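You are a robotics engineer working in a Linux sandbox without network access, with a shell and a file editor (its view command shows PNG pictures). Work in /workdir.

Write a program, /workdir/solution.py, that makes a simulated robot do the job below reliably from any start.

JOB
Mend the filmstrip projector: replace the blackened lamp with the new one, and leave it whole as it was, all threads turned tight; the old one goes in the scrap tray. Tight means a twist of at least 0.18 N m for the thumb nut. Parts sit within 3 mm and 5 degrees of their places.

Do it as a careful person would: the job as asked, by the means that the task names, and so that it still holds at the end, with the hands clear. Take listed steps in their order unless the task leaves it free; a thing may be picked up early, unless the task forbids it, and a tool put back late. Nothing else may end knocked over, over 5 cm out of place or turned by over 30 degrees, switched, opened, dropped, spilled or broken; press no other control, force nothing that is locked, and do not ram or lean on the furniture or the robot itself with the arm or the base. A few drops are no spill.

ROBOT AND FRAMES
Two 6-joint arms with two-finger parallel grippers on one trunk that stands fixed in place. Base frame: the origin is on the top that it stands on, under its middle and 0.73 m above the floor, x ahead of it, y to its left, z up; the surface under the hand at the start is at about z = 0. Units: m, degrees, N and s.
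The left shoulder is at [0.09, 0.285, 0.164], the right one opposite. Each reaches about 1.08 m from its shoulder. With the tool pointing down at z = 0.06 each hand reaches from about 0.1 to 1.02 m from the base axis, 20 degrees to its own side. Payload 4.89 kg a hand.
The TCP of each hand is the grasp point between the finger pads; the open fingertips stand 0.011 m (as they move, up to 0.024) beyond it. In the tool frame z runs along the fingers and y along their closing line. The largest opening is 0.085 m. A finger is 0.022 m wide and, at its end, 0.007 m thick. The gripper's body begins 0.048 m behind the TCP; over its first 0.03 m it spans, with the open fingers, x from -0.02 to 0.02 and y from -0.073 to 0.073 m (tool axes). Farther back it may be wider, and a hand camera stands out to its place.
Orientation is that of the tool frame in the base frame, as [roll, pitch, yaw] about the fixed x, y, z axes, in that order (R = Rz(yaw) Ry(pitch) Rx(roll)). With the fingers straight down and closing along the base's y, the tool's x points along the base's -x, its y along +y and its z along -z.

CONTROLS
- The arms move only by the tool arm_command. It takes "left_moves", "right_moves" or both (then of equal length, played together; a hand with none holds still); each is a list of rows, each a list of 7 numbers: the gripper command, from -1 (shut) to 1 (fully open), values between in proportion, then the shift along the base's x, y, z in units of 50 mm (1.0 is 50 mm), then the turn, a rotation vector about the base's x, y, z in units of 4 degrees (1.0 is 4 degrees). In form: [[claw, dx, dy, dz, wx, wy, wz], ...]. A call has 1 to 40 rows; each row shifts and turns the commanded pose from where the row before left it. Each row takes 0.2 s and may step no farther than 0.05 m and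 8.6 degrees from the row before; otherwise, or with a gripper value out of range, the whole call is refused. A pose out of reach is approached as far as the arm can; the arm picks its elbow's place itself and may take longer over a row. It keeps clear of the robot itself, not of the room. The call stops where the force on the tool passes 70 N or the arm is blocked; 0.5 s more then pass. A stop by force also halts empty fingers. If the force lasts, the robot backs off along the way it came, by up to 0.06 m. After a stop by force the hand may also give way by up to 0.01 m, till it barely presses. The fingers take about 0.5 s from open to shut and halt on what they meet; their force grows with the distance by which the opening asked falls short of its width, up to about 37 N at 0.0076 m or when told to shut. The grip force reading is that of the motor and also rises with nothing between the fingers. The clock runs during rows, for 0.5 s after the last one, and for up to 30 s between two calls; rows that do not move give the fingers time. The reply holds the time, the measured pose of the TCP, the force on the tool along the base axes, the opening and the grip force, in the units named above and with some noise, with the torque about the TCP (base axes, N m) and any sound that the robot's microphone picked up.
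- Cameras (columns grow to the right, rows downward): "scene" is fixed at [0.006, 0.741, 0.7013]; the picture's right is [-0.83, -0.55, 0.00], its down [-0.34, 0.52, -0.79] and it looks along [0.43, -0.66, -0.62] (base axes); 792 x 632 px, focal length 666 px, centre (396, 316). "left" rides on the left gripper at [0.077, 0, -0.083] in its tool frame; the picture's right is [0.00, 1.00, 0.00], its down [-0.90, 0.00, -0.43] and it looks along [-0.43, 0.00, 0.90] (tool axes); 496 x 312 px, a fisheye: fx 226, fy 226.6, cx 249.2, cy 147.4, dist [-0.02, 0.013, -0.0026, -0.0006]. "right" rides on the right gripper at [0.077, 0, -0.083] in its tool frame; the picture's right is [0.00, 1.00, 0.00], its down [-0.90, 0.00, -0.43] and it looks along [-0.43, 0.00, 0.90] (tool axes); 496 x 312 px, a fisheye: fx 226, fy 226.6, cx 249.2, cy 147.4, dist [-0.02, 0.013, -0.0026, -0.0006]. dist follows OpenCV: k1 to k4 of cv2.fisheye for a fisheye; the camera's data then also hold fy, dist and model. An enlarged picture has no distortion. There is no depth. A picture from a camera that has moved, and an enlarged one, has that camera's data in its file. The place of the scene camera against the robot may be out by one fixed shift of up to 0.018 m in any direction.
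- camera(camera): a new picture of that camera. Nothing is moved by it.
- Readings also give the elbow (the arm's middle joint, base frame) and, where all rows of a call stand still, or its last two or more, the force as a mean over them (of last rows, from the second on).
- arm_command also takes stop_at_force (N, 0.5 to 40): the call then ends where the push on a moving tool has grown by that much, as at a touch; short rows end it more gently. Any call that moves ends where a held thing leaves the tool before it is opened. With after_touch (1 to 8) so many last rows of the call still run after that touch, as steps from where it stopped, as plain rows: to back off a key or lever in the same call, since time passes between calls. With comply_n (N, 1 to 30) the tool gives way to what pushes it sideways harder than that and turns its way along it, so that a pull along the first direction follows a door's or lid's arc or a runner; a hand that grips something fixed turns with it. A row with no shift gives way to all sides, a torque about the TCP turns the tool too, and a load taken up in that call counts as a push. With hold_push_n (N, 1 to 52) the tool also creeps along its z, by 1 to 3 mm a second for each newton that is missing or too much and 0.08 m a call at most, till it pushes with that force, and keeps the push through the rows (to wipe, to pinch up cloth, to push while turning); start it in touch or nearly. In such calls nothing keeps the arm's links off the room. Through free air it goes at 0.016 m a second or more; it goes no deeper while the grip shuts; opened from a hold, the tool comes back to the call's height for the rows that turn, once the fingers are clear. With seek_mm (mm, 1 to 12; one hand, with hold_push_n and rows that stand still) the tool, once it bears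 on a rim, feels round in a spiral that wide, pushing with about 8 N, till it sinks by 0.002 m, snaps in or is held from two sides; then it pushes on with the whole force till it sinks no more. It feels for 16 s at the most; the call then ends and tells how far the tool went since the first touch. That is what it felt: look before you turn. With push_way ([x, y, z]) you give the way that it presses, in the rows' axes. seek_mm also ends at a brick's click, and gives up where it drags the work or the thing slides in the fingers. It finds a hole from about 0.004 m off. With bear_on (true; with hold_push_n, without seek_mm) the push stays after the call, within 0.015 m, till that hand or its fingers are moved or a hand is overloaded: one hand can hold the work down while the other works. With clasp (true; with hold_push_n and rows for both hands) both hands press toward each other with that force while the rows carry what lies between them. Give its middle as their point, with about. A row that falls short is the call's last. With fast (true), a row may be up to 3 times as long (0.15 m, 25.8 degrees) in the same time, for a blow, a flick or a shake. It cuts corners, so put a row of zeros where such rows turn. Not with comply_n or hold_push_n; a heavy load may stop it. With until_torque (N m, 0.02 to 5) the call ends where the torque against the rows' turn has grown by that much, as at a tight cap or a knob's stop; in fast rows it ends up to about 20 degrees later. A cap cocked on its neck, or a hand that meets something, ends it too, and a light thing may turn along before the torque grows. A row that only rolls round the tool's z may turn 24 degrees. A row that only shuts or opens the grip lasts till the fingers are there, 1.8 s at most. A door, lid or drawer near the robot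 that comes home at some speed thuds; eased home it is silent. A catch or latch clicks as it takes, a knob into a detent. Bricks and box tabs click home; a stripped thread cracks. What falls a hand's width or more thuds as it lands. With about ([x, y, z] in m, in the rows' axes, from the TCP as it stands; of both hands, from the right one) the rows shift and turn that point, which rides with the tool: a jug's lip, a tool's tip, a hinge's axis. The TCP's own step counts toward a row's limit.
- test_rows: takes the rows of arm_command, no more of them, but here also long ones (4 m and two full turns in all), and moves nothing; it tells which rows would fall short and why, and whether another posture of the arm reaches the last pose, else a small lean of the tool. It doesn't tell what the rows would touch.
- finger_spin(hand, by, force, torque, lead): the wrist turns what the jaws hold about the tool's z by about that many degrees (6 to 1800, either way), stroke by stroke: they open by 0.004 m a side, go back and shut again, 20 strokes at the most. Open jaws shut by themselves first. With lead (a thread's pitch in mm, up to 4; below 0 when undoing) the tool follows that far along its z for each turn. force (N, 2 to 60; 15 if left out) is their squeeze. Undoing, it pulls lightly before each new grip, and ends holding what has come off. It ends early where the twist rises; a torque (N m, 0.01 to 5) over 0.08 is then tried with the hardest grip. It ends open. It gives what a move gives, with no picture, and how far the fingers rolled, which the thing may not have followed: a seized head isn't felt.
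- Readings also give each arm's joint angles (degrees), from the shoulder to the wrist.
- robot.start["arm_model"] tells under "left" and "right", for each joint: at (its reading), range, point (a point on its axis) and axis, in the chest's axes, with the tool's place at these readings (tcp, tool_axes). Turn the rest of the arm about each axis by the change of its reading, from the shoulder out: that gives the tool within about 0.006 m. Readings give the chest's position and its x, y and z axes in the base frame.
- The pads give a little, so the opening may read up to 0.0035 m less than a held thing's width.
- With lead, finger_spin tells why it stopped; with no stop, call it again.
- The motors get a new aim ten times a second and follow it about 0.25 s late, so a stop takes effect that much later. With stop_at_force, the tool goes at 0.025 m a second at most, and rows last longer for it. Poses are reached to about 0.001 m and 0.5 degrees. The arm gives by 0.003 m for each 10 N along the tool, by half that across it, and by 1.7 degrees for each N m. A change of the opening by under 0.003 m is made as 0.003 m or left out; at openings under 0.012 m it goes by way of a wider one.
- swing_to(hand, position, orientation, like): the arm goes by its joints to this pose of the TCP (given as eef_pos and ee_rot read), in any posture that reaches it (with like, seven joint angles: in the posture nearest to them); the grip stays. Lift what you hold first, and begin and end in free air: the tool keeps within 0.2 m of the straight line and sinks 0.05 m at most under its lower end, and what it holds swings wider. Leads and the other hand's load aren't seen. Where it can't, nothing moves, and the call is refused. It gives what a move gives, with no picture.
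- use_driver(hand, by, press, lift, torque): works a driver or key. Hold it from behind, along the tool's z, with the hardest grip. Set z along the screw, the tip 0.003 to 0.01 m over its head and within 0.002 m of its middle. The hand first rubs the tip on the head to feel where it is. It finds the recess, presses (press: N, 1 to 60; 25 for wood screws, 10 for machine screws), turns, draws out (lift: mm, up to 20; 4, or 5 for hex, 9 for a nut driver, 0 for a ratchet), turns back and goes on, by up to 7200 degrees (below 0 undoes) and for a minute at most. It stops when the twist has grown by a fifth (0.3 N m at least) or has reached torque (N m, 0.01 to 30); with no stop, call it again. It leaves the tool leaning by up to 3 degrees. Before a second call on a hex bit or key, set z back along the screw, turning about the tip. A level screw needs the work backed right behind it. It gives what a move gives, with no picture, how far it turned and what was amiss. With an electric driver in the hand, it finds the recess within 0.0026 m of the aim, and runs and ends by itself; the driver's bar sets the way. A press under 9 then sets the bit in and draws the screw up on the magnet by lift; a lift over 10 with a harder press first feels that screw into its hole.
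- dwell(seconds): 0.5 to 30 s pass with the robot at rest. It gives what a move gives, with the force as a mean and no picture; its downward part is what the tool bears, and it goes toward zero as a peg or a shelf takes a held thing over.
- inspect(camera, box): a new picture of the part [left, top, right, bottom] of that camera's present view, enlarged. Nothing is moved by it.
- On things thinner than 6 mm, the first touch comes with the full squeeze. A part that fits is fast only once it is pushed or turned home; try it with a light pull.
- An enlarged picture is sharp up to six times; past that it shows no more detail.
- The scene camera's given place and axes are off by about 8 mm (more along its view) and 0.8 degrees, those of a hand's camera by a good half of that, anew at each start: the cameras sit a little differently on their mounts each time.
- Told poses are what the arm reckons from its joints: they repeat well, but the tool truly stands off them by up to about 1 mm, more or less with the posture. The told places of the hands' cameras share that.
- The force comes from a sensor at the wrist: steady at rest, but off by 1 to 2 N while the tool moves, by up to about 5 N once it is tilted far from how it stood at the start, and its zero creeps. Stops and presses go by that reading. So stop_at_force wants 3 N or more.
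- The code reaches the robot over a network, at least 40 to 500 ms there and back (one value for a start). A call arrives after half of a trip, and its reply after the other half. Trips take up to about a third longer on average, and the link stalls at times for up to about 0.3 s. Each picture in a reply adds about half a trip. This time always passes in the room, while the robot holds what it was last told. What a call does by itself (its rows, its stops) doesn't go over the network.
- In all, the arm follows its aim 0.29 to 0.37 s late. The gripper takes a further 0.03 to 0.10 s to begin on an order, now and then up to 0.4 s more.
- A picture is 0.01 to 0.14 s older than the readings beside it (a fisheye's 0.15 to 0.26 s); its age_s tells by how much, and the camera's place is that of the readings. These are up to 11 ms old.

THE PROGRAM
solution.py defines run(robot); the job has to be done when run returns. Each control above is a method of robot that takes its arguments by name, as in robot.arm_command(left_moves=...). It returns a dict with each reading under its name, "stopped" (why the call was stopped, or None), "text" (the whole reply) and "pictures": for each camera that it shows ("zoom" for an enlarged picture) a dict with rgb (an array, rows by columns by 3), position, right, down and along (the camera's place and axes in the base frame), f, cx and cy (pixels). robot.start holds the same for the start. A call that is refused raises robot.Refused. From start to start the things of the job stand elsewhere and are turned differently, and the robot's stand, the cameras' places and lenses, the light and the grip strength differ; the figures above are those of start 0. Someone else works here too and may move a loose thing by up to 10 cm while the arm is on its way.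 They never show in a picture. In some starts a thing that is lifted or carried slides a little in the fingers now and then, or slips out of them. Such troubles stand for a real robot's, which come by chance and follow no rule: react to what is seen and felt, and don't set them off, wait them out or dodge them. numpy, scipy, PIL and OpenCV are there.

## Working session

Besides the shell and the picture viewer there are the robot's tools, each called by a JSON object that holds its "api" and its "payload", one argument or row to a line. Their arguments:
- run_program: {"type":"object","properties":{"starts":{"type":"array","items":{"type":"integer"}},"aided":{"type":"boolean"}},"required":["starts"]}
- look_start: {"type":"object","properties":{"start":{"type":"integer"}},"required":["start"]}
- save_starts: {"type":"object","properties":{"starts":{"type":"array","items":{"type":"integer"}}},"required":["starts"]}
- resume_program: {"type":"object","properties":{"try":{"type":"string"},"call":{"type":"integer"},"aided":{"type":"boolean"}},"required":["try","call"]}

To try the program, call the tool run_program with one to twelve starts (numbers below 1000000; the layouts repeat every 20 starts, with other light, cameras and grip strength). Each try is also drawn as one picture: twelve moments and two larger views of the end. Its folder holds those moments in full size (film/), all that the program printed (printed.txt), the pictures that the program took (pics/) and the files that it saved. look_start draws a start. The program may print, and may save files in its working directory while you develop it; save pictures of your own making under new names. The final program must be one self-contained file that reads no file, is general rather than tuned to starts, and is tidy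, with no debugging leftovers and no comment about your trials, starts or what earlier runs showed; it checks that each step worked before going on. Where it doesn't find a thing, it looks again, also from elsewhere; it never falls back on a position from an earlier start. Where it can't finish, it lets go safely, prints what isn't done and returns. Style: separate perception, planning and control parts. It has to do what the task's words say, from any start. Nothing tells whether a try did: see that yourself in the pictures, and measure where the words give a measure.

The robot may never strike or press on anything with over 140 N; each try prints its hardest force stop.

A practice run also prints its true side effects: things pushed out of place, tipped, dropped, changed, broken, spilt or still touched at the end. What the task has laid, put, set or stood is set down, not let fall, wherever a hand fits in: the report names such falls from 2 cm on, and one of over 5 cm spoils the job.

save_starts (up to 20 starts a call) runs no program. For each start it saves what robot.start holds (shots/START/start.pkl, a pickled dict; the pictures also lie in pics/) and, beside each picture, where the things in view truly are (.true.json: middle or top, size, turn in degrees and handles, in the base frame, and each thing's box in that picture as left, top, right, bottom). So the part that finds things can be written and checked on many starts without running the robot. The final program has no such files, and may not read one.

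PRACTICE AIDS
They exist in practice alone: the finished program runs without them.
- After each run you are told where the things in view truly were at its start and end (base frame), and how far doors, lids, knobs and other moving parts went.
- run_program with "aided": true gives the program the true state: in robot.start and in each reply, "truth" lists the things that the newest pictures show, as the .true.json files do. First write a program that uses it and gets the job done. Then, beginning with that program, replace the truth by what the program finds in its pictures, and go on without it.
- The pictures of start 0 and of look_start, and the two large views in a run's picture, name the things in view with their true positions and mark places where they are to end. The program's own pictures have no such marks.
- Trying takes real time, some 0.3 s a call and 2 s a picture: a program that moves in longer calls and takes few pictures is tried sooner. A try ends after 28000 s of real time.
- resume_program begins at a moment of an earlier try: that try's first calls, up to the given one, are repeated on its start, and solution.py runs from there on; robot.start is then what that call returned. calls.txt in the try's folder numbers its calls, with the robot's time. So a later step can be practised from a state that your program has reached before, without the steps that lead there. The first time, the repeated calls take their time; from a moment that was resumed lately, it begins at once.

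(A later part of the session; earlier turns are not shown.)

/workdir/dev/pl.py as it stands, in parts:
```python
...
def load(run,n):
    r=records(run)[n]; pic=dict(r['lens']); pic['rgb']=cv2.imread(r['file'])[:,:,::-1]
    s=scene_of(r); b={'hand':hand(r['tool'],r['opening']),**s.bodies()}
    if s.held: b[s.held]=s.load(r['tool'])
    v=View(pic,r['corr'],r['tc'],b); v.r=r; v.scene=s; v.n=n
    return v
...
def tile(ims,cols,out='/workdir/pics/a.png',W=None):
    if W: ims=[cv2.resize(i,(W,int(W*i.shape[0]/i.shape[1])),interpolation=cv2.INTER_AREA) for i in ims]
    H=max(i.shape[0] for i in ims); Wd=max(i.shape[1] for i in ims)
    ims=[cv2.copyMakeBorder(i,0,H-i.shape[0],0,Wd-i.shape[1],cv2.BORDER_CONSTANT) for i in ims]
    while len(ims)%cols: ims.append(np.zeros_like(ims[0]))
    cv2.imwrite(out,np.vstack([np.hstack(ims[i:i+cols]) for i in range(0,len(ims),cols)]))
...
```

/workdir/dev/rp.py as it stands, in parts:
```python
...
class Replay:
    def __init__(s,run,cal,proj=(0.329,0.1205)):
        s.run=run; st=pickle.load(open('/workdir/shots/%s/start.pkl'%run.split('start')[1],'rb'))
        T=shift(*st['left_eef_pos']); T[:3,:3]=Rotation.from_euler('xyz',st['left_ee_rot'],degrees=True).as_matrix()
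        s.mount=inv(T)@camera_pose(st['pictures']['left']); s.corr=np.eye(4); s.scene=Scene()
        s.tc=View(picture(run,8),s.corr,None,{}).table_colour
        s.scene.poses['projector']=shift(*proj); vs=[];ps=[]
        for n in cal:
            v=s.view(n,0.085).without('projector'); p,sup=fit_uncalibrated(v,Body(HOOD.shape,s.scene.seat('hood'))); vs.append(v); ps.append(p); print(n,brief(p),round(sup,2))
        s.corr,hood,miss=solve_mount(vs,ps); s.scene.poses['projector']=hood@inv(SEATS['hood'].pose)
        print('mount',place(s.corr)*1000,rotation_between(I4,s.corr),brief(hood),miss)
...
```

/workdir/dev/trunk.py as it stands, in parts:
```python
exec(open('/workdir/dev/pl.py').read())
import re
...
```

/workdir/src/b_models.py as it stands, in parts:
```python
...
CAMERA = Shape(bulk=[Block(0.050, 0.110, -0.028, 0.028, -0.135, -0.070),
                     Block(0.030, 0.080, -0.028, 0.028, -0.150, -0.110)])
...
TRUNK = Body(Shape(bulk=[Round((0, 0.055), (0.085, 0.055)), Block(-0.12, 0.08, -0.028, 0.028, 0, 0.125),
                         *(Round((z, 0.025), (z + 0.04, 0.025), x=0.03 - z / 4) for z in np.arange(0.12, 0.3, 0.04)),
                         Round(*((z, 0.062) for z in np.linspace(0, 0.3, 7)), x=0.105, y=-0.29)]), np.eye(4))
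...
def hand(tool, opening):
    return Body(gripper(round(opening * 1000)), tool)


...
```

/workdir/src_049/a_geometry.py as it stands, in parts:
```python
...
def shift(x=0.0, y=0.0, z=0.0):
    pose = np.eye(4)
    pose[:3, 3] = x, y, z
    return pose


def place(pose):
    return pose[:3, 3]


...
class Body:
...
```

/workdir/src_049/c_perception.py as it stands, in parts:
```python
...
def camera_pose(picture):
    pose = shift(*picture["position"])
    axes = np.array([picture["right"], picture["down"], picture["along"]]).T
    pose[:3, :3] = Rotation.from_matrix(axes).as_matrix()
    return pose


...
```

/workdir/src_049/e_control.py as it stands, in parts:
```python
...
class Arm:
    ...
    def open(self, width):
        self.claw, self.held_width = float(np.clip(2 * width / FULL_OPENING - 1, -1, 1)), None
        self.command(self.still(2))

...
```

{"api": "run_program", "payload": {
  "starts": [5010,5011,5012,5013,5014,5015,5016,5017,5018,5019,5020,5021]
}}

```text
start 5010: the program ran to its end; ended at 1392 s after 469 calls; force stops 0; side effects: none; picture: runs/051_start5010/film.png
truly, at the start (base frame, m): filmstrip projector middle [0.33, 0.065, 0.075], turned -90.0 degrees; lamp hood middle [0.33, 0.12, 0.082], turned -90.0 degrees; new lamp middle [0.282, -0.24, 0.012], turned -92.0 degrees; thumb nut middle [0.288, 0.12, 0.141], turned -90.0 degrees; thumb nut middle [0.372, 0.12, 0.141], turned -90.0 degrees; scrap tray top [0.409, -0.19, 0.004], turned -97.0 degrees; scrap tray middle [0.409, -0.19, 0.011], turned -97.0 degrees; projector leaflet middle [0.56, 0.15, 0.133], turned -103.0 degrees; lamp holder middle [0.266, -0.171, 0.011], turned -63.0 degrees; checked cloth middle [0.329, 0.577, 0.022], its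 own corners [[0.297, 0.488, 0.001], [0.413, 0.552, 0.001], [0.427, 0.58, 0.001], [0.192, 0.629, 0.001]], 28% lying open
truly, at the end (base frame, m): filmstrip projector middle [0.329, 0.066, 0.075], turned -89.0 degrees; lamp hood middle [0.328, 0.121, 0.082], turned -89.0 degrees; thumb nut middle [0.286, 0.12, 0.141], turned -79.0 degrees; thumb nut middle [0.37, 0.121, 0.141], turned 55.0 degrees; blackened lamp middle [0.41, -0.19, 0.035], turned -90.0 degrees; scrap tray top [0.409, -0.19, 0.004], turned -97.0 degrees; projector leaflet middle [0.56, 0.15, 0.133], turned -103.0 degrees; scrap tray middle [0.409, -0.19, 0.011], turned -97.0 degrees; lamp holder middle [0.266, -0.171, 0.011], turned -63.0 degrees
Trying to take the hood off: the part slipped out of the fingers.
The lamp is replaced and the projector is whole again.

start 5011: the program ran to its end; ended at 1490 s after 527 calls; force stops 0; side effects: none; picture: runs/051_start5011/film.png
truly, at the start (base frame, m): filmstrip projector middle [0.33, 0.065, 0.075], turned -90.0 degrees; lamp hood middle [0.33, 0.12, 0.082], turned -90.0 degrees; new lamp middle [0.329, -0.188, 0.022], turned 171.0 degrees; thumb nut middle [0.288, 0.12, 0.141], turned -90.0 degrees; thumb nut middle [0.372, 0.12, 0.141], turned -90.0 degrees; scrap tray top [0.423, -0.194, 0.004], turned -75.0 degrees; projector leaflet middle [0.581, 0.118, 0.133], turned -95.0 degrees; scrap tray middle [0.423, -0.194, 0.011], turned -75.0 degrees; lamp holder middle [0.29, -0.193, 0.011], turned -108.0 degrees
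truly, at the end (base frame, m): filmstrip projector middle [0.329, 0.065, 0.075], turned -89.0 degrees; lamp hood middle [0.328, 0.121, 0.082], turned -89.0 degrees; thumb nut middle [0.286, 0.12, 0.141], turned -81.0 degrees; thumb nut middle [0.37, 0.121, 0.141], turned -123.0 degrees; blackened lamp middle [0.423, -0.195, 0.035], turned -80.0 degrees; scrap tray top [0.423, -0.194, 0.004], turned -75.0 degrees; projector leaflet middle [0.581, 0.118, 0.133], turned -95.0 degrees; scrap tray middle [0.423, -0.194, 0.011], turned -75.0 degrees; lamp holder middle [0.29, -0.193, 0.011], turned -108.0 degrees
Trying to stand the new lamp up: the new lamp could not be seen in place.
The lamp is replaced and the projector is whole again.

start 5012: the program ran to its end; ended at 1556 s after 518 calls; force stops 0; side effects: none; picture: runs/051_start5012/film.png
truly, at the start (base frame, m): filmstrip projector middle [0.33, 0.065, 0.075], turned -90.0 degrees; lamp hood middle [0.33, 0.12, 0.082], turned -90.0 degrees; new lamp middle [0.279, -0.2, 0.023], turned 50.0 degrees; thumb nut middle [0.288, 0.12, 0.141], turned -90.0 degrees; thumb nut middle [0.372, 0.12, 0.141], turned -90.0 degrees; scrap tray top [0.446, -0.197, 0.004], turned -107.0 degrees; projector leaflet middle [0.575, 0.098, 0.133], turned -89.0 degrees; scrap tray middle [0.446, -0.197, 0.011], turned -107.0 degrees; lamp holder middle [0.268, -0.165, 0.011], turned -115.0 degrees
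truly, at the end (base frame, m): filmstrip projector middle [0.328, 0.068, 0.075], turned -89.0 degrees; lamp hood middle [0.327, 0.123, 0.082], turned -89.0 degrees; thumb nut middle [0.285, 0.122, 0.141], turned -79.0 degrees; thumb nut middle [0.369, 0.124, 0.141], turned -125.0 degrees; blackened lamp middle [0.443, -0.197, 0.035], turned -90.0 degrees; scrap tray top [0.446, -0.197, 0.004], turned -107.0 degrees; projector leaflet middle [0.575, 0.098, 0.133], turned -89.0 degrees; lamp holder middle [0.268, -0.165, 0.011], turned -115.0 degrees; scrap tray middle [0.446, -0.197, 0.011], turned -107.0 degrees
Trying to take the chimney off: the part slipped out of the fingers.
Trying to screw the second nut tight: the part slipped out of the fingers.
The lamp is replaced and the projector is whole again.

start 5013: the program ran to its end; ended at 1525 s after 462 calls; force stops 0; side effects: none; picture: runs/051_start5013/film.png
truly, at the start (base frame, m): filmstrip projector middle [0.33, 0.065, 0.075], turned -90.0 degrees; lamp hood middle [0.33, 0.12, 0.082], turned -90.0 degrees; new lamp middle [0.286, -0.163, 0.017], turned 76.0 degrees; thumb nut middle [0.288, 0.12, 0.141], turned -90.0 degrees; thumb nut middle [0.372, 0.12, 0.141], turned -90.0 degrees; scrap tray top [0.45, -0.205, 0.004], turned -118.0 degrees; scrap tray middle [0.45, -0.205, 0.011], turned -118.0 degrees; projector leaflet middle [0.6, 0.105, 0.133], turned -90.0 degrees; lamp holder middle [0.256, -0.214, 0.011], turned -106.0 degrees
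truly, at the end (base frame, m): filmstrip projector middle [0.329, 0.065, 0.075], turned -90.0 degrees; lamp hood middle [0.329, 0.12, 0.082], turned -89.0 degrees; thumb nut middle [0.287, 0.12, 0.141], turned 103.0 degrees; thumb nut middle [0.371, 0.121, 0.141], turned -114.0 degrees; blackened lamp middle [0.45, -0.206, 0.035], turned -94.0 degrees; scrap tray top [0.45, -0.205, 0.004], turned -118.0 degrees; projector leaflet middle [0.6, 0.105, 0.133], turned -90.0 degrees; scrap tray middle [0.45, -0.205, 0.011], turned -118.0 degrees; lamp holder middle [0.256, -0.214, 0.011], turned -106.0 degrees
The lamp is replaced and the projector is whole again.

start 5014: the program ran to its end; ended at 1460 s after 472 calls; force stops 0; side effects: none; picture: runs/051_start5014/film.png
truly, at the start (base frame, m): filmstrip projector middle [0.33, 0.065, 0.075], turned -90.0 degrees; lamp hood middle [0.33, 0.12, 0.082], turned -90.0 degrees; new lamp middle [0.285, -0.278, 0.013], turned 104.0 degrees; thumb nut middle [0.288, 0.12, 0.141], turned -90.0 degrees; thumb nut middle [0.372, 0.12, 0.141], turned -90.0 degrees; scrap tray top [0.452, -0.198, 0.004], turned -84.0 degrees; projector leaflet middle [0.563, 0.175, 0.133], turned -84.0 degrees; scrap tray middle [0.452, -0.198, 0.011], turned -84.0 degrees; lamp holder middle [0.296, -0.173, 0.011], turned -79.0 degrees
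truly, at the end (base frame, m): filmstrip projector middle [0.329, 0.065, 0.075], turned -89.0 degrees; lamp hood middle [0.327, 0.12, 0.082], turned -89.0 degrees; thumb nut middle [0.286, 0.12, 0.141], turned 96.0 degrees; thumb nut middle [0.37, 0.121, 0.141], turned -108.0 degrees; blackened lamp middle [0.453, -0.198, 0.035], turned -90.0 degrees; scrap tray top [0.452, -0.198, 0.004], turned -84.0 degrees; projector leaflet middle [0.563, 0.175, 0.133], turned -84.0 degrees; lamp holder middle [0.296, -0.173, 0.011], turned -79.0 degrees; scrap tray middle [0.452, -0.198, 0.011], turned -84.0 degrees
The lamp is replaced and the projector is whole again.

start 5015: the program ran to its end; ended at 1541 s after 473 calls; force stops 0; side effects: none; picture: runs/051_start5015/film.png
truly, at the start (base frame, m): filmstrip projector middle [0.33, 0.065, 0.075], turned -90.0 degrees; lamp hood middle [0.33, 0.12, 0.082], turned -90.0 degrees; new lamp middle [0.318, -0.164, 0.012], turned 78.0 degrees; thumb nut middle [0.288, 0.12, 0.141], turned -90.0 degrees; thumb nut middle [0.372, 0.12, 0.141], turned -90.0 degrees; scrap tray top [0.418, -0.205, 0.004], turned -85.0 degrees; projector leaflet middle [0.559, 0.133, 0.133], turned -103.0 degrees; scrap tray middle [0.418, -0.205, 0.011], turned -85.0 degrees; lamp holder middle [0.285, -0.213, 0.011], turned -98.0 degrees; yellow shirt middle [0.317, -0.379, 0.024], its own corners (two of the hem, then the upper outer ends) [[0.221, -0.366, 0.005], [0.403, -0.291, 0.003], [0.36, -0.355, 0.008], [0.323, -0.434, 0.003]], the middle of its top edge [0.293, -0.313, 0.001], 20% lying open
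truly, at the end (base frame, m): filmstrip projector middle [0.329, 0.065, 0.075], turned -90.0 degrees; lamp hood middle [0.328, 0.12, 0.082], turned -89.0 degrees; thumb nut middle [0.287, 0.12, 0.141], turned -79.0 degrees; thumb nut middle [0.371, 0.121, 0.141], turned -117.0 degrees; blackened lamp middle [0.419, -0.205, 0.035], turned -90.0 degrees; scrap tray top [0.418, -0.205, 0.004], turned -85.0 degrees; projector leaflet middle [0.559, 0.133, 0.133], turned -103.0 degrees; scrap tray middle [0.418, -0.205, 0.011], turned -85.0 degrees; lamp holder middle [0.285, -0.213, 0.011], turned -98.0 degrees
The lamp is replaced and the projector is whole again.

start 5016: the program ran to its end; ended at 1324 s after 435 calls; force stops 0; side effects: none; picture: runs/051_start5016/film.png
truly, at the start (base frame, m): filmstrip projector middle [0.33, 0.065, 0.075], turned -90.0 degrees; lamp hood middle [0.33, 0.12, 0.082], turned -90.0 degrees; new lamp middle [0.307, -0.231, 0.023], turned -149.0 degrees; thumb nut middle [0.288, 0.12, 0.141], turned -90.0 degrees; thumb nut middle [0.372, 0.12, 0.141], turned -90.0 degrees; scrap tray top [0.425, -0.191, 0.004], turned -118.0 degrees; projector leaflet middle [0.578, 0.172, 0.133], turned -83.0 degrees; scrap tray middle [0.425, -0.191, 0.011], turned -118.0 degrees; lamp holder middle [0.281, -0.217, 0.011], turned -57.0 degrees
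truly, at the end (base frame, m): filmstrip projector middle [0.329, 0.065, 0.075], turned -90.0 degrees; lamp hood middle [0.328, 0.12, 0.082], turned -90.0 degrees; thumb nut middle [0.287, 0.12, 0.141], turned -71.0 degrees; thumb nut middle [0.371, 0.121, 0.141], turned -124.0 degrees; blackened lamp middle [0.426, -0.191, 0.035], turned -90.0 degrees; scrap tray top [0.425, -0.191, 0.004], turned -118.0 degrees; projector leaflet middle [0.578, 0.172, 0.133], turned -83.0 degrees; scrap tray middle [0.425, -0.191, 0.011], turned -118.0 degrees; lamp holder middle [0.281, -0.217, 0.011], turned -57.0 degrees
The lamp is replaced and the projector is whole again.

start 5017: the program ran to its end; ended at 1371 s after 472 calls; force stops 0; side effects: none; picture: runs/051_start5017/film.png
truly, at the start (base frame, m): filmstrip projector middle [0.33, 0.065, 0.075], turned -90.0 degrees; lamp hood middle [0.33, 0.12, 0.082], turned -90.0 degrees; new lamp middle [0.27, -0.204, 0.023], turned -55.0 degrees; thumb nut middle [0.288, 0.12, 0.141], turned -90.0 degrees; thumb nut middle [0.372, 0.12, 0.141], turned -90.0 degrees; scrap tray top [0.421, -0.207, 0.004], turned -84.0 degrees; projector leaflet middle [0.59, 0.058, 0.133], turned -91.0 degrees; scrap tray middle [0.421, -0.207, 0.011], turned -84.0 degrees; lamp holder middle [0.295, -0.18, 0.011], turned -119.0 degrees
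truly, at the end (base frame, m): filmstrip projector middle [0.329, 0.065, 0.075], turned -90.0 degrees; lamp hood middle [0.329, 0.121, 0.082], turned -90.0 degrees; thumb nut middle [0.287, 0.12, 0.141], turned -79.0 degrees; thumb nut middle [0.371, 0.121, 0.141], turned -114.0 degrees; blackened lamp middle [0.422, -0.207, 0.035], turned -90.0 degrees; scrap tray top [0.421, -0.207, 0.004], turned -84.0 degrees; projector leaflet middle [0.59, 0.058, 0.133], turned -91.0 degrees; lamp holder middle [0.295, -0.18, 0.011], turned -119.0 degrees; scrap tray middle [0.421, -0.207, 0.011], turned -84.0 degrees
The lamp is replaced and the projector is whole again.

start 5018: the program ran to its end; ended at 1525 s after 491 calls; force stops 0; side effects: none; picture: runs/051_start5018/film.png
truly, at the start (base frame, m): filmstrip projector middle [0.33, 0.065, 0.075], turned -90.0 degrees; lamp hood middle [0.33, 0.12, 0.082], turned -90.0 degrees; new lamp middle [0.299, -0.113, 0.013], turned 131.0 degrees; thumb nut middle [0.288, 0.12, 0.141], turned -90.0 degrees; thumb nut middle [0.372, 0.12, 0.141], turned -90.0 degrees; scrap tray top [0.449, -0.197, 0.004], turned -101.0 degrees; scrap tray middle [0.449, -0.197, 0.011], turned -101.0 degrees; projector leaflet middle [0.573, 0.112, 0.133], turned -88.0 degrees; lamp holder middle [0.281, -0.192, 0.011], turned -93.0 degrees; yellow shirt middle [0.317, -0.379, 0.024], its own corners (two of the hem, then the upper outer ends) [[0.221, -0.366, 0.005], [0.403, -0.291, 0.003], [0.36, -0.355, 0.008], [0.323, -0.434, 0.003]], the middle of its top edge [0.293, -0.313, 0.001], 20% lying open
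truly, at the end (base frame, m): filmstrip projector middle [0.329, 0.065, 0.075], turned -90.0 degrees; lamp hood middle [0.329, 0.12, 0.082], turned -89.0 degrees; thumb nut middle [0.287, 0.12, 0.141], turned -80.0 degrees; thumb nut middle [0.371, 0.12, 0.141], turned -120.0 degrees; blackened lamp middle [0.45, -0.197, 0.035], turned -90.0 degrees; scrap tray top [0.449, -0.197, 0.004], turned -101.0 degrees; projector leaflet middle [0.573, 0.112, 0.133], turned -88.0 degrees; lamp holder middle [0.281, -0.192, 0.011], turned -93.0 degrees; scrap tray middle [0.449, -0.197, 0.011], turned -101.0 degrees
Trying to fit the chimney: the chimney could not be seen in place.
The lamp is replaced and the projector is whole again.

start 5019: the program ran to its end; ended at 1572 s after 479 calls; force stops 0; side effects: none; picture: runs/051_start5019/film.png
truly, at the start (base frame, m): filmstrip projector middle [0.33, 0.065, 0.075], turned -90.0 degrees; lamp hood middle [0.33, 0.12, 0.082], turned -90.0 degrees; new lamp middle [0.294, -0.142, 0.023], turned -71.0 degrees; thumb nut middle [0.288, 0.12, 0.141], turned -90.0 degrees; thumb nut middle [0.372, 0.12, 0.141], turned -90.0 degrees; scrap tray top [0.435, -0.16, 0.004], turned -77.0 degrees; projector leaflet middle [0.582, 0.144, 0.133], turned -96.0 degrees; scrap tray middle [0.435, -0.16, 0.011], turned -77.0 degrees; lamp holder middle [0.3, -0.182, 0.011], turned -114.0 degrees
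truly, at the end (base frame, m): filmstrip projector middle [0.329, 0.066, 0.075], turned -89.0 degrees; lamp hood middle [0.329, 0.12, 0.082], turned -89.0 degrees; thumb nut middle [0.287, 0.12, 0.141], turned -73.0 degrees; thumb nut middle [0.371, 0.121, 0.141], turned -120.0 degrees; blackened lamp middle [0.435, -0.159, 0.035], turned -90.0 degrees; scrap tray top [0.435, -0.16, 0.004], turned -77.0 degrees; projector leaflet middle [0.582, 0.144, 0.133], turned -96.0 degrees; scrap tray middle [0.435, -0.16, 0.011], turned -77.0 degrees; lamp holder middle [0.3, -0.182, 0.011], turned -114.0 degrees
The lamp is replaced and the projector is whole again.

start 5020: the program ran to its end; ended at 1449 s after 497 calls; force stops 0; side effects: none; picture: runs/051_start5020/film.png
truly, at the start (base frame, m): filmstrip projector middle [0.33, 0.065, 0.075], turned -90.0 degrees; lamp hood middle [0.33, 0.12, 0.082], turned -90.0 degrees; new lamp middle [0.183, -0.203, 0.013], turned 166.0 degrees; thumb nut middle [0.288, 0.12, 0.141], turned -90.0 degrees; thumb nut middle [0.372, 0.12, 0.141], turned -90.0 degrees; scrap tray top [0.42, -0.152, 0.004], turned -117.0 degrees; projector leaflet middle [0.556, 0.167, 0.133], turned -94.0 degrees; scrap tray middle [0.42, -0.152, 0.011], turned -117.0 degrees
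truly, at the end (base frame, m): filmstrip projector middle [0.329, 0.065, 0.075], turned -90.0 degrees; lamp hood middle [0.328, 0.12, 0.082], turned -89.0 degrees; thumb nut middle [0.286, 0.12, 0.141], turned -82.0 degrees; thumb nut middle [0.37, 0.121, 0.141], turned -118.0 degrees; blackened lamp middle [0.42, -0.153, 0.035], turned -90.0 degrees; scrap tray top [0.42, -0.152, 0.004], turned -117.0 degrees; projector leaflet middle [0.556, 0.167, 0.133], turned -94.0 degrees; scrap tray middle [0.42, -0.152, 0.011], turned -117.0 degrees; lamp holder middle [0.268, -0.16, 0.011], turned -83.0 degrees
Trying to screw the second nut tight: the second nut could not be seen in place.
The lamp is replaced and the projector is whole again.

start 5021: the program ran to its end; ended at 1441 s after 465 calls; force stops 0; side effects: none; picture: runs/051_start5021/film.png
truly, at the start (base frame, m): filmstrip projector middle [0.33, 0.065, 0.075], turned -90.0 degrees; lamp hood middle [0.33, 0.12, 0.082], turned -90.0 degrees; new lamp middle [0.325, -0.218, 0.023], turned 70.0 degrees; thumb nut middle [0.288, 0.12, 0.141], turned -90.0 degrees; thumb nut middle [0.372, 0.12, 0.141], turned -90.0 degrees; scrap tray top [0.458, -0.215, 0.004], turned -72.0 degrees; scrap tray middle [0.458, -0.215, 0.011], turned -72.0 degrees; projector leaflet middle [0.567, 0.131, 0.133], turned -86.0 degrees; lamp holder middle [0.304, -0.192, 0.011], turned -110.0 degrees; checked cloth middle [0.329, 0.577, 0.022], its own corners [[0.297, 0.488, 0.001], [0.413, 0.552, 0.001], [0.427, 0.58, 0.001], [0.192, 0.629, 0.001]], 28% lying open
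truly, at the end (base frame, m): filmstrip projector middle [0.329, 0.066, 0.075], turned -90.0 degrees; lamp hood middle [0.329, 0.122, 0.082], turned -90.0 degrees; thumb nut middle [0.287, 0.121, 0.141], turned -82.0 degrees; thumb nut middle [0.371, 0.122, 0.141], turned -112.0 degrees; blackened lamp middle [0.458, -0.215, 0.035], turned -91.0 degrees; scrap tray top [0.458, -0.215, 0.004], turned -72.0 degrees; projector leaflet middle [0.567, 0.131, 0.133], turned -86.0 degrees; lamp holder middle [0.304, -0.192, 0.011], turned -110.0 degrees; scrap tray middle [0.458, -0.215, 0.011], turned -72.0 degrees
Trying to fit the chimney: the chimney could not be seen in place.
The lamp is replaced and the projector is whole again.
```

```bash
cd /workdir; cat dev/mont.py; ls runs/051_start5013/pics | grep png | tr '\n' ' ' | cut -c1-2500; f=$(ls runs/051_start5013/pics/*.json | tail -1); cat $f | tr -d ' \n' | cut -c1-500
```

```text
import cv2,sys,glob,numpy as np,os
def mont(fs,out,cols=3,W=528,H=None):
    ims=[cv2.imread(f) for f in fs]
    H=H or max(int(i.shape[0]*W/i.shape[1]) for i in ims)
    ts=[]
    for f,i in zip(fs,ims):
        s=min(W/i.shape[1],H/i.shape[0]); i=cv2.resize(i,None,fx=s,fy=s,interpolation=cv2.INTER_AREA if s<1 else cv2.INTER_CUBIC)
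        t=np.zeros((H,W,3),np.uint8); t[:i.shape[0],:i.shape[1]]=i[:H,:W]
        cv2.putText(t,os.path.basename(f)[:-4],(3,14),0,0.5,(0,255,255),1); ts.append(t)
    while len(ts)%cols: ts.append(np.zeros_like(ts[0]))
    cv2.imwrite(out,np.vstack([np.hstack(ts[i:i+cols]) for i in range(0,len(ts),cols)]))
if __name__=='__main__':
    run=sys.argv[1]; d=sorted(glob.glob(f'/workdir/runs/{run}*'))[0]
    cols=int(sys.argv[2]); W=int(sys.argv[3])
    if len(sys.argv)>4: fs=sum([sorted(glob.glob(f'{d}/pics/{int(a):03d}_*.png')) if a.isdigit() else sorted(glob.glob(f'{d}/{a}')) for a in sys.argv[4:]],[])
    else: fs=[f for f in sorted(glob.glob(d+'/pics/*.png')) if '000_' not in f]
    mont(fs,'/workdir/pics/a.png',cols,W)
000_left.png 000_right.png 000_scene.png 008_left.png 009_zoom.png 013_left.png 014_zoom.png 018_zoom.png 021_zoom.png 025_zoom.png 030_zoom.png 034_left.png 035_zoom.png 038_left.png 039_zoom.png 043_left.png 044_zoom.png 045_zoom.png 046_zoom.png 047_zoom.png 049_zoom.png 050_zoom.png 054_left.png 055_zoom.png 056_zoom.png 057_zoom.png 058_zoom.png 059_zoom.png 061_zoom.png 065_left.png 066_zoom.png 067_zoom.png 068_zoom.png 069_zoom.png 070_zoom.png 072_zoom.png 076_left.png 077_zoom.png 081_zoom.png 082_zoom.png 086_zoom.png 087_zoom.png 091_left.png 094_left.png 098_left.png 103_left.png 105_zoom.png 111_zoom.png 115_left.png 116_zoom.png 122_zoom.png 126_left.png 127_zoom.png 128_zoom.png 134_zoom.png 142_zoom.png 152_zoom.png 155_left.png 157_zoom.png 162_zoom.png 167_left.png 168_zoom.png 169_zoom.png 174_zoom.png 182_zoom.png 192_zoom.png 195_left.png 197_zoom.png 202_zoom.png 206_left.png 207_zoom.png 208_zoom.png 214_zoom.png 217_left.png 219_zoom.png 224_zoom.png 228_left.png 229_zoom.png 231_zoom.png 236_zoom.png 239_left.png 241_zoom.png 246_zoom.png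 250_left.png 251_zoom.png 252_zoom.png 258_zoom.png 261_left.png 263_zoom.png 268_zoom.png 272_left.png 274_zoom.png 275_zoom.png 285_zoom.png 288_left.png 290_zoom.png 291_zoom.png 296_zoom.png 300_left.png 302_zoom.png 308_zoom.png 311_left.png 312_zoom.png 313_zoom.png 316_zoom.png 317_zoom.png 330_zoom.png 334_left.png 336_zoom.png 341_zoom.png 344_left.png 345_zoom.png 346_zoom.png 349_zoom.png 350_zoom.png 358_zoom.png 362_left.png 364_zoom.png 369_zoom.png 372_left.png 373_zoom.png 374_zoom.png 377_zoom.png 378_zoom.png 385_zoom.png 390_left.png 392_zoom.png 397_zoom.png 400_left.png 401_zoom.png 402_zoom.png 405_zoom.png 406_zoom.png 413_zoom.png 418_left.png 420_zoom.png 425_zoom.png 428_left.png 429_zoom.png 430_zoom.png 433_zoom.png 434_zoom.png 441_zoom.png 445_zoom.png 448_zoom.png 451_zoom.png 455_zoom.png 459_left.png 461_zoom.png 466_zoom.png 469_left.png 470_zoom.png 471_zoom.png 474_zoom.png 475_zoom.png 482_zoom.png 485_zoom.png 489_zoom.png 492_zoom.png 495_zoom.png 498_zoom.png 499_zoom.png 502_zoom.png 503_zoom.png 504_zoom.png 505_zoom.png 
{"position":[0.2529,0.1196,0.2762],"right":[0.0018,1.0,-0.0018],"down":[0.9047,-0.0009,0.426],"along":[0.426,-0.0024,-0.9047],"f":1198.8,"cx":242.9,"cy":-125.2,"age_s":0.251}
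```

```bash
cd /workdir; cat > dev/inside.py <<'E'
exec(open('/workdir/dev/pl.py').read())
import json
mount=None; ims=[]
st=pickle.load(open('/workdir/shots/0/start.pkl','rb')); T=shift(*st['left_eef_pos']); T[:3,:3]=Rotation.from_euler('xyz',st['left_ee_rot'],degrees=True).as_matrix()
mount=inv(T)@camera_pose(st['pictures']['left'])
for d in sorted(glob.glob(f'/workdir/runs/{sys.argv[1]}_*')):
    fs=sorted((f for f in glob.glob(d+'/pics/*.png') if '/000_' not in f),key=lambda f:int(os.path.basename(f).split('_')[0]))
    n=[int(os.path.basename(f).split('_')[0]) for f in fs]
    tools=[camera_pose(json.load(open(f[:-3]+'json')))@inv(mount) for f in fs]
    gap=min(min(Body(CAMERA,t).gap(TRUNK,1),hand(t,.04).gap(TRUNK,1)) for t in tools)
    dark=min(cv2.imread(f).mean() for f in fs)
    v=[i+4 for i in range(len(n)-4) if n[i+1]-n[i]==1 and n[i+3]-n[i+2]==1 and 3<=n[i+2]-n[i]<=6 and 'zoom' in fs[i] and norm(place(tools[i+2])[:2]-(.33,.12))<.06 and n[i+4]-n[i+3]>3]
    print(d[-4:],'trunk gap %d mm'%(gap*1000),'darkest %d'%dark,[n[i] for i in v])
    for i in v[:3]:
        im=cv2.resize(cv2.imread(fs[i]),(290,290),interpolation=cv2.INTER_AREA); cv2.putText(im,'%s #%d'%(d[-4:],n[i]),(3,16),0,.55,(0,255,255),2); ims.append(im)
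tile(ims,6)
E
python dev/inside.py 051
```

```text
5010 trunk gap 9 mm darkest 43 [210, 331, 359, 387, 415, 443, 484]
5011 trunk gap 7 mm darkest 50 [400, 428, 455, 483, 511, 552]
5012 trunk gap 19 mm darkest 46 [360, 388, 416, 444, 498, 540]
5013 trunk gap 10 mm darkest 38 [330, 358, 385, 413, 441, 482]
5014 trunk gap 8 mm darkest 47 [341, 369, 397, 424, 452, 493]
5015 trunk gap 26 mm darkest 44 [339, 367, 395, 423, 451, 493]
5016 trunk gap 26 mm darkest 50 [297, 325, 353, 381, 409, 450]
5017 trunk gap 13 mm darkest 41 [337, 365, 393, 421, 449, 490]
5018 trunk gap 7 mm darkest 45 [334, 385, 414, 443, 470, 511]
5019 trunk gap 15 mm darkest 47 [349, 377, 405, 433, 461, 503]
5020 trunk gap 13 mm darkest 47 [340, 369, 396, 424, 475, 517]
5021 trunk gap 27 mm darkest 49 [303, 357, 384, 412, 440, 481]
```

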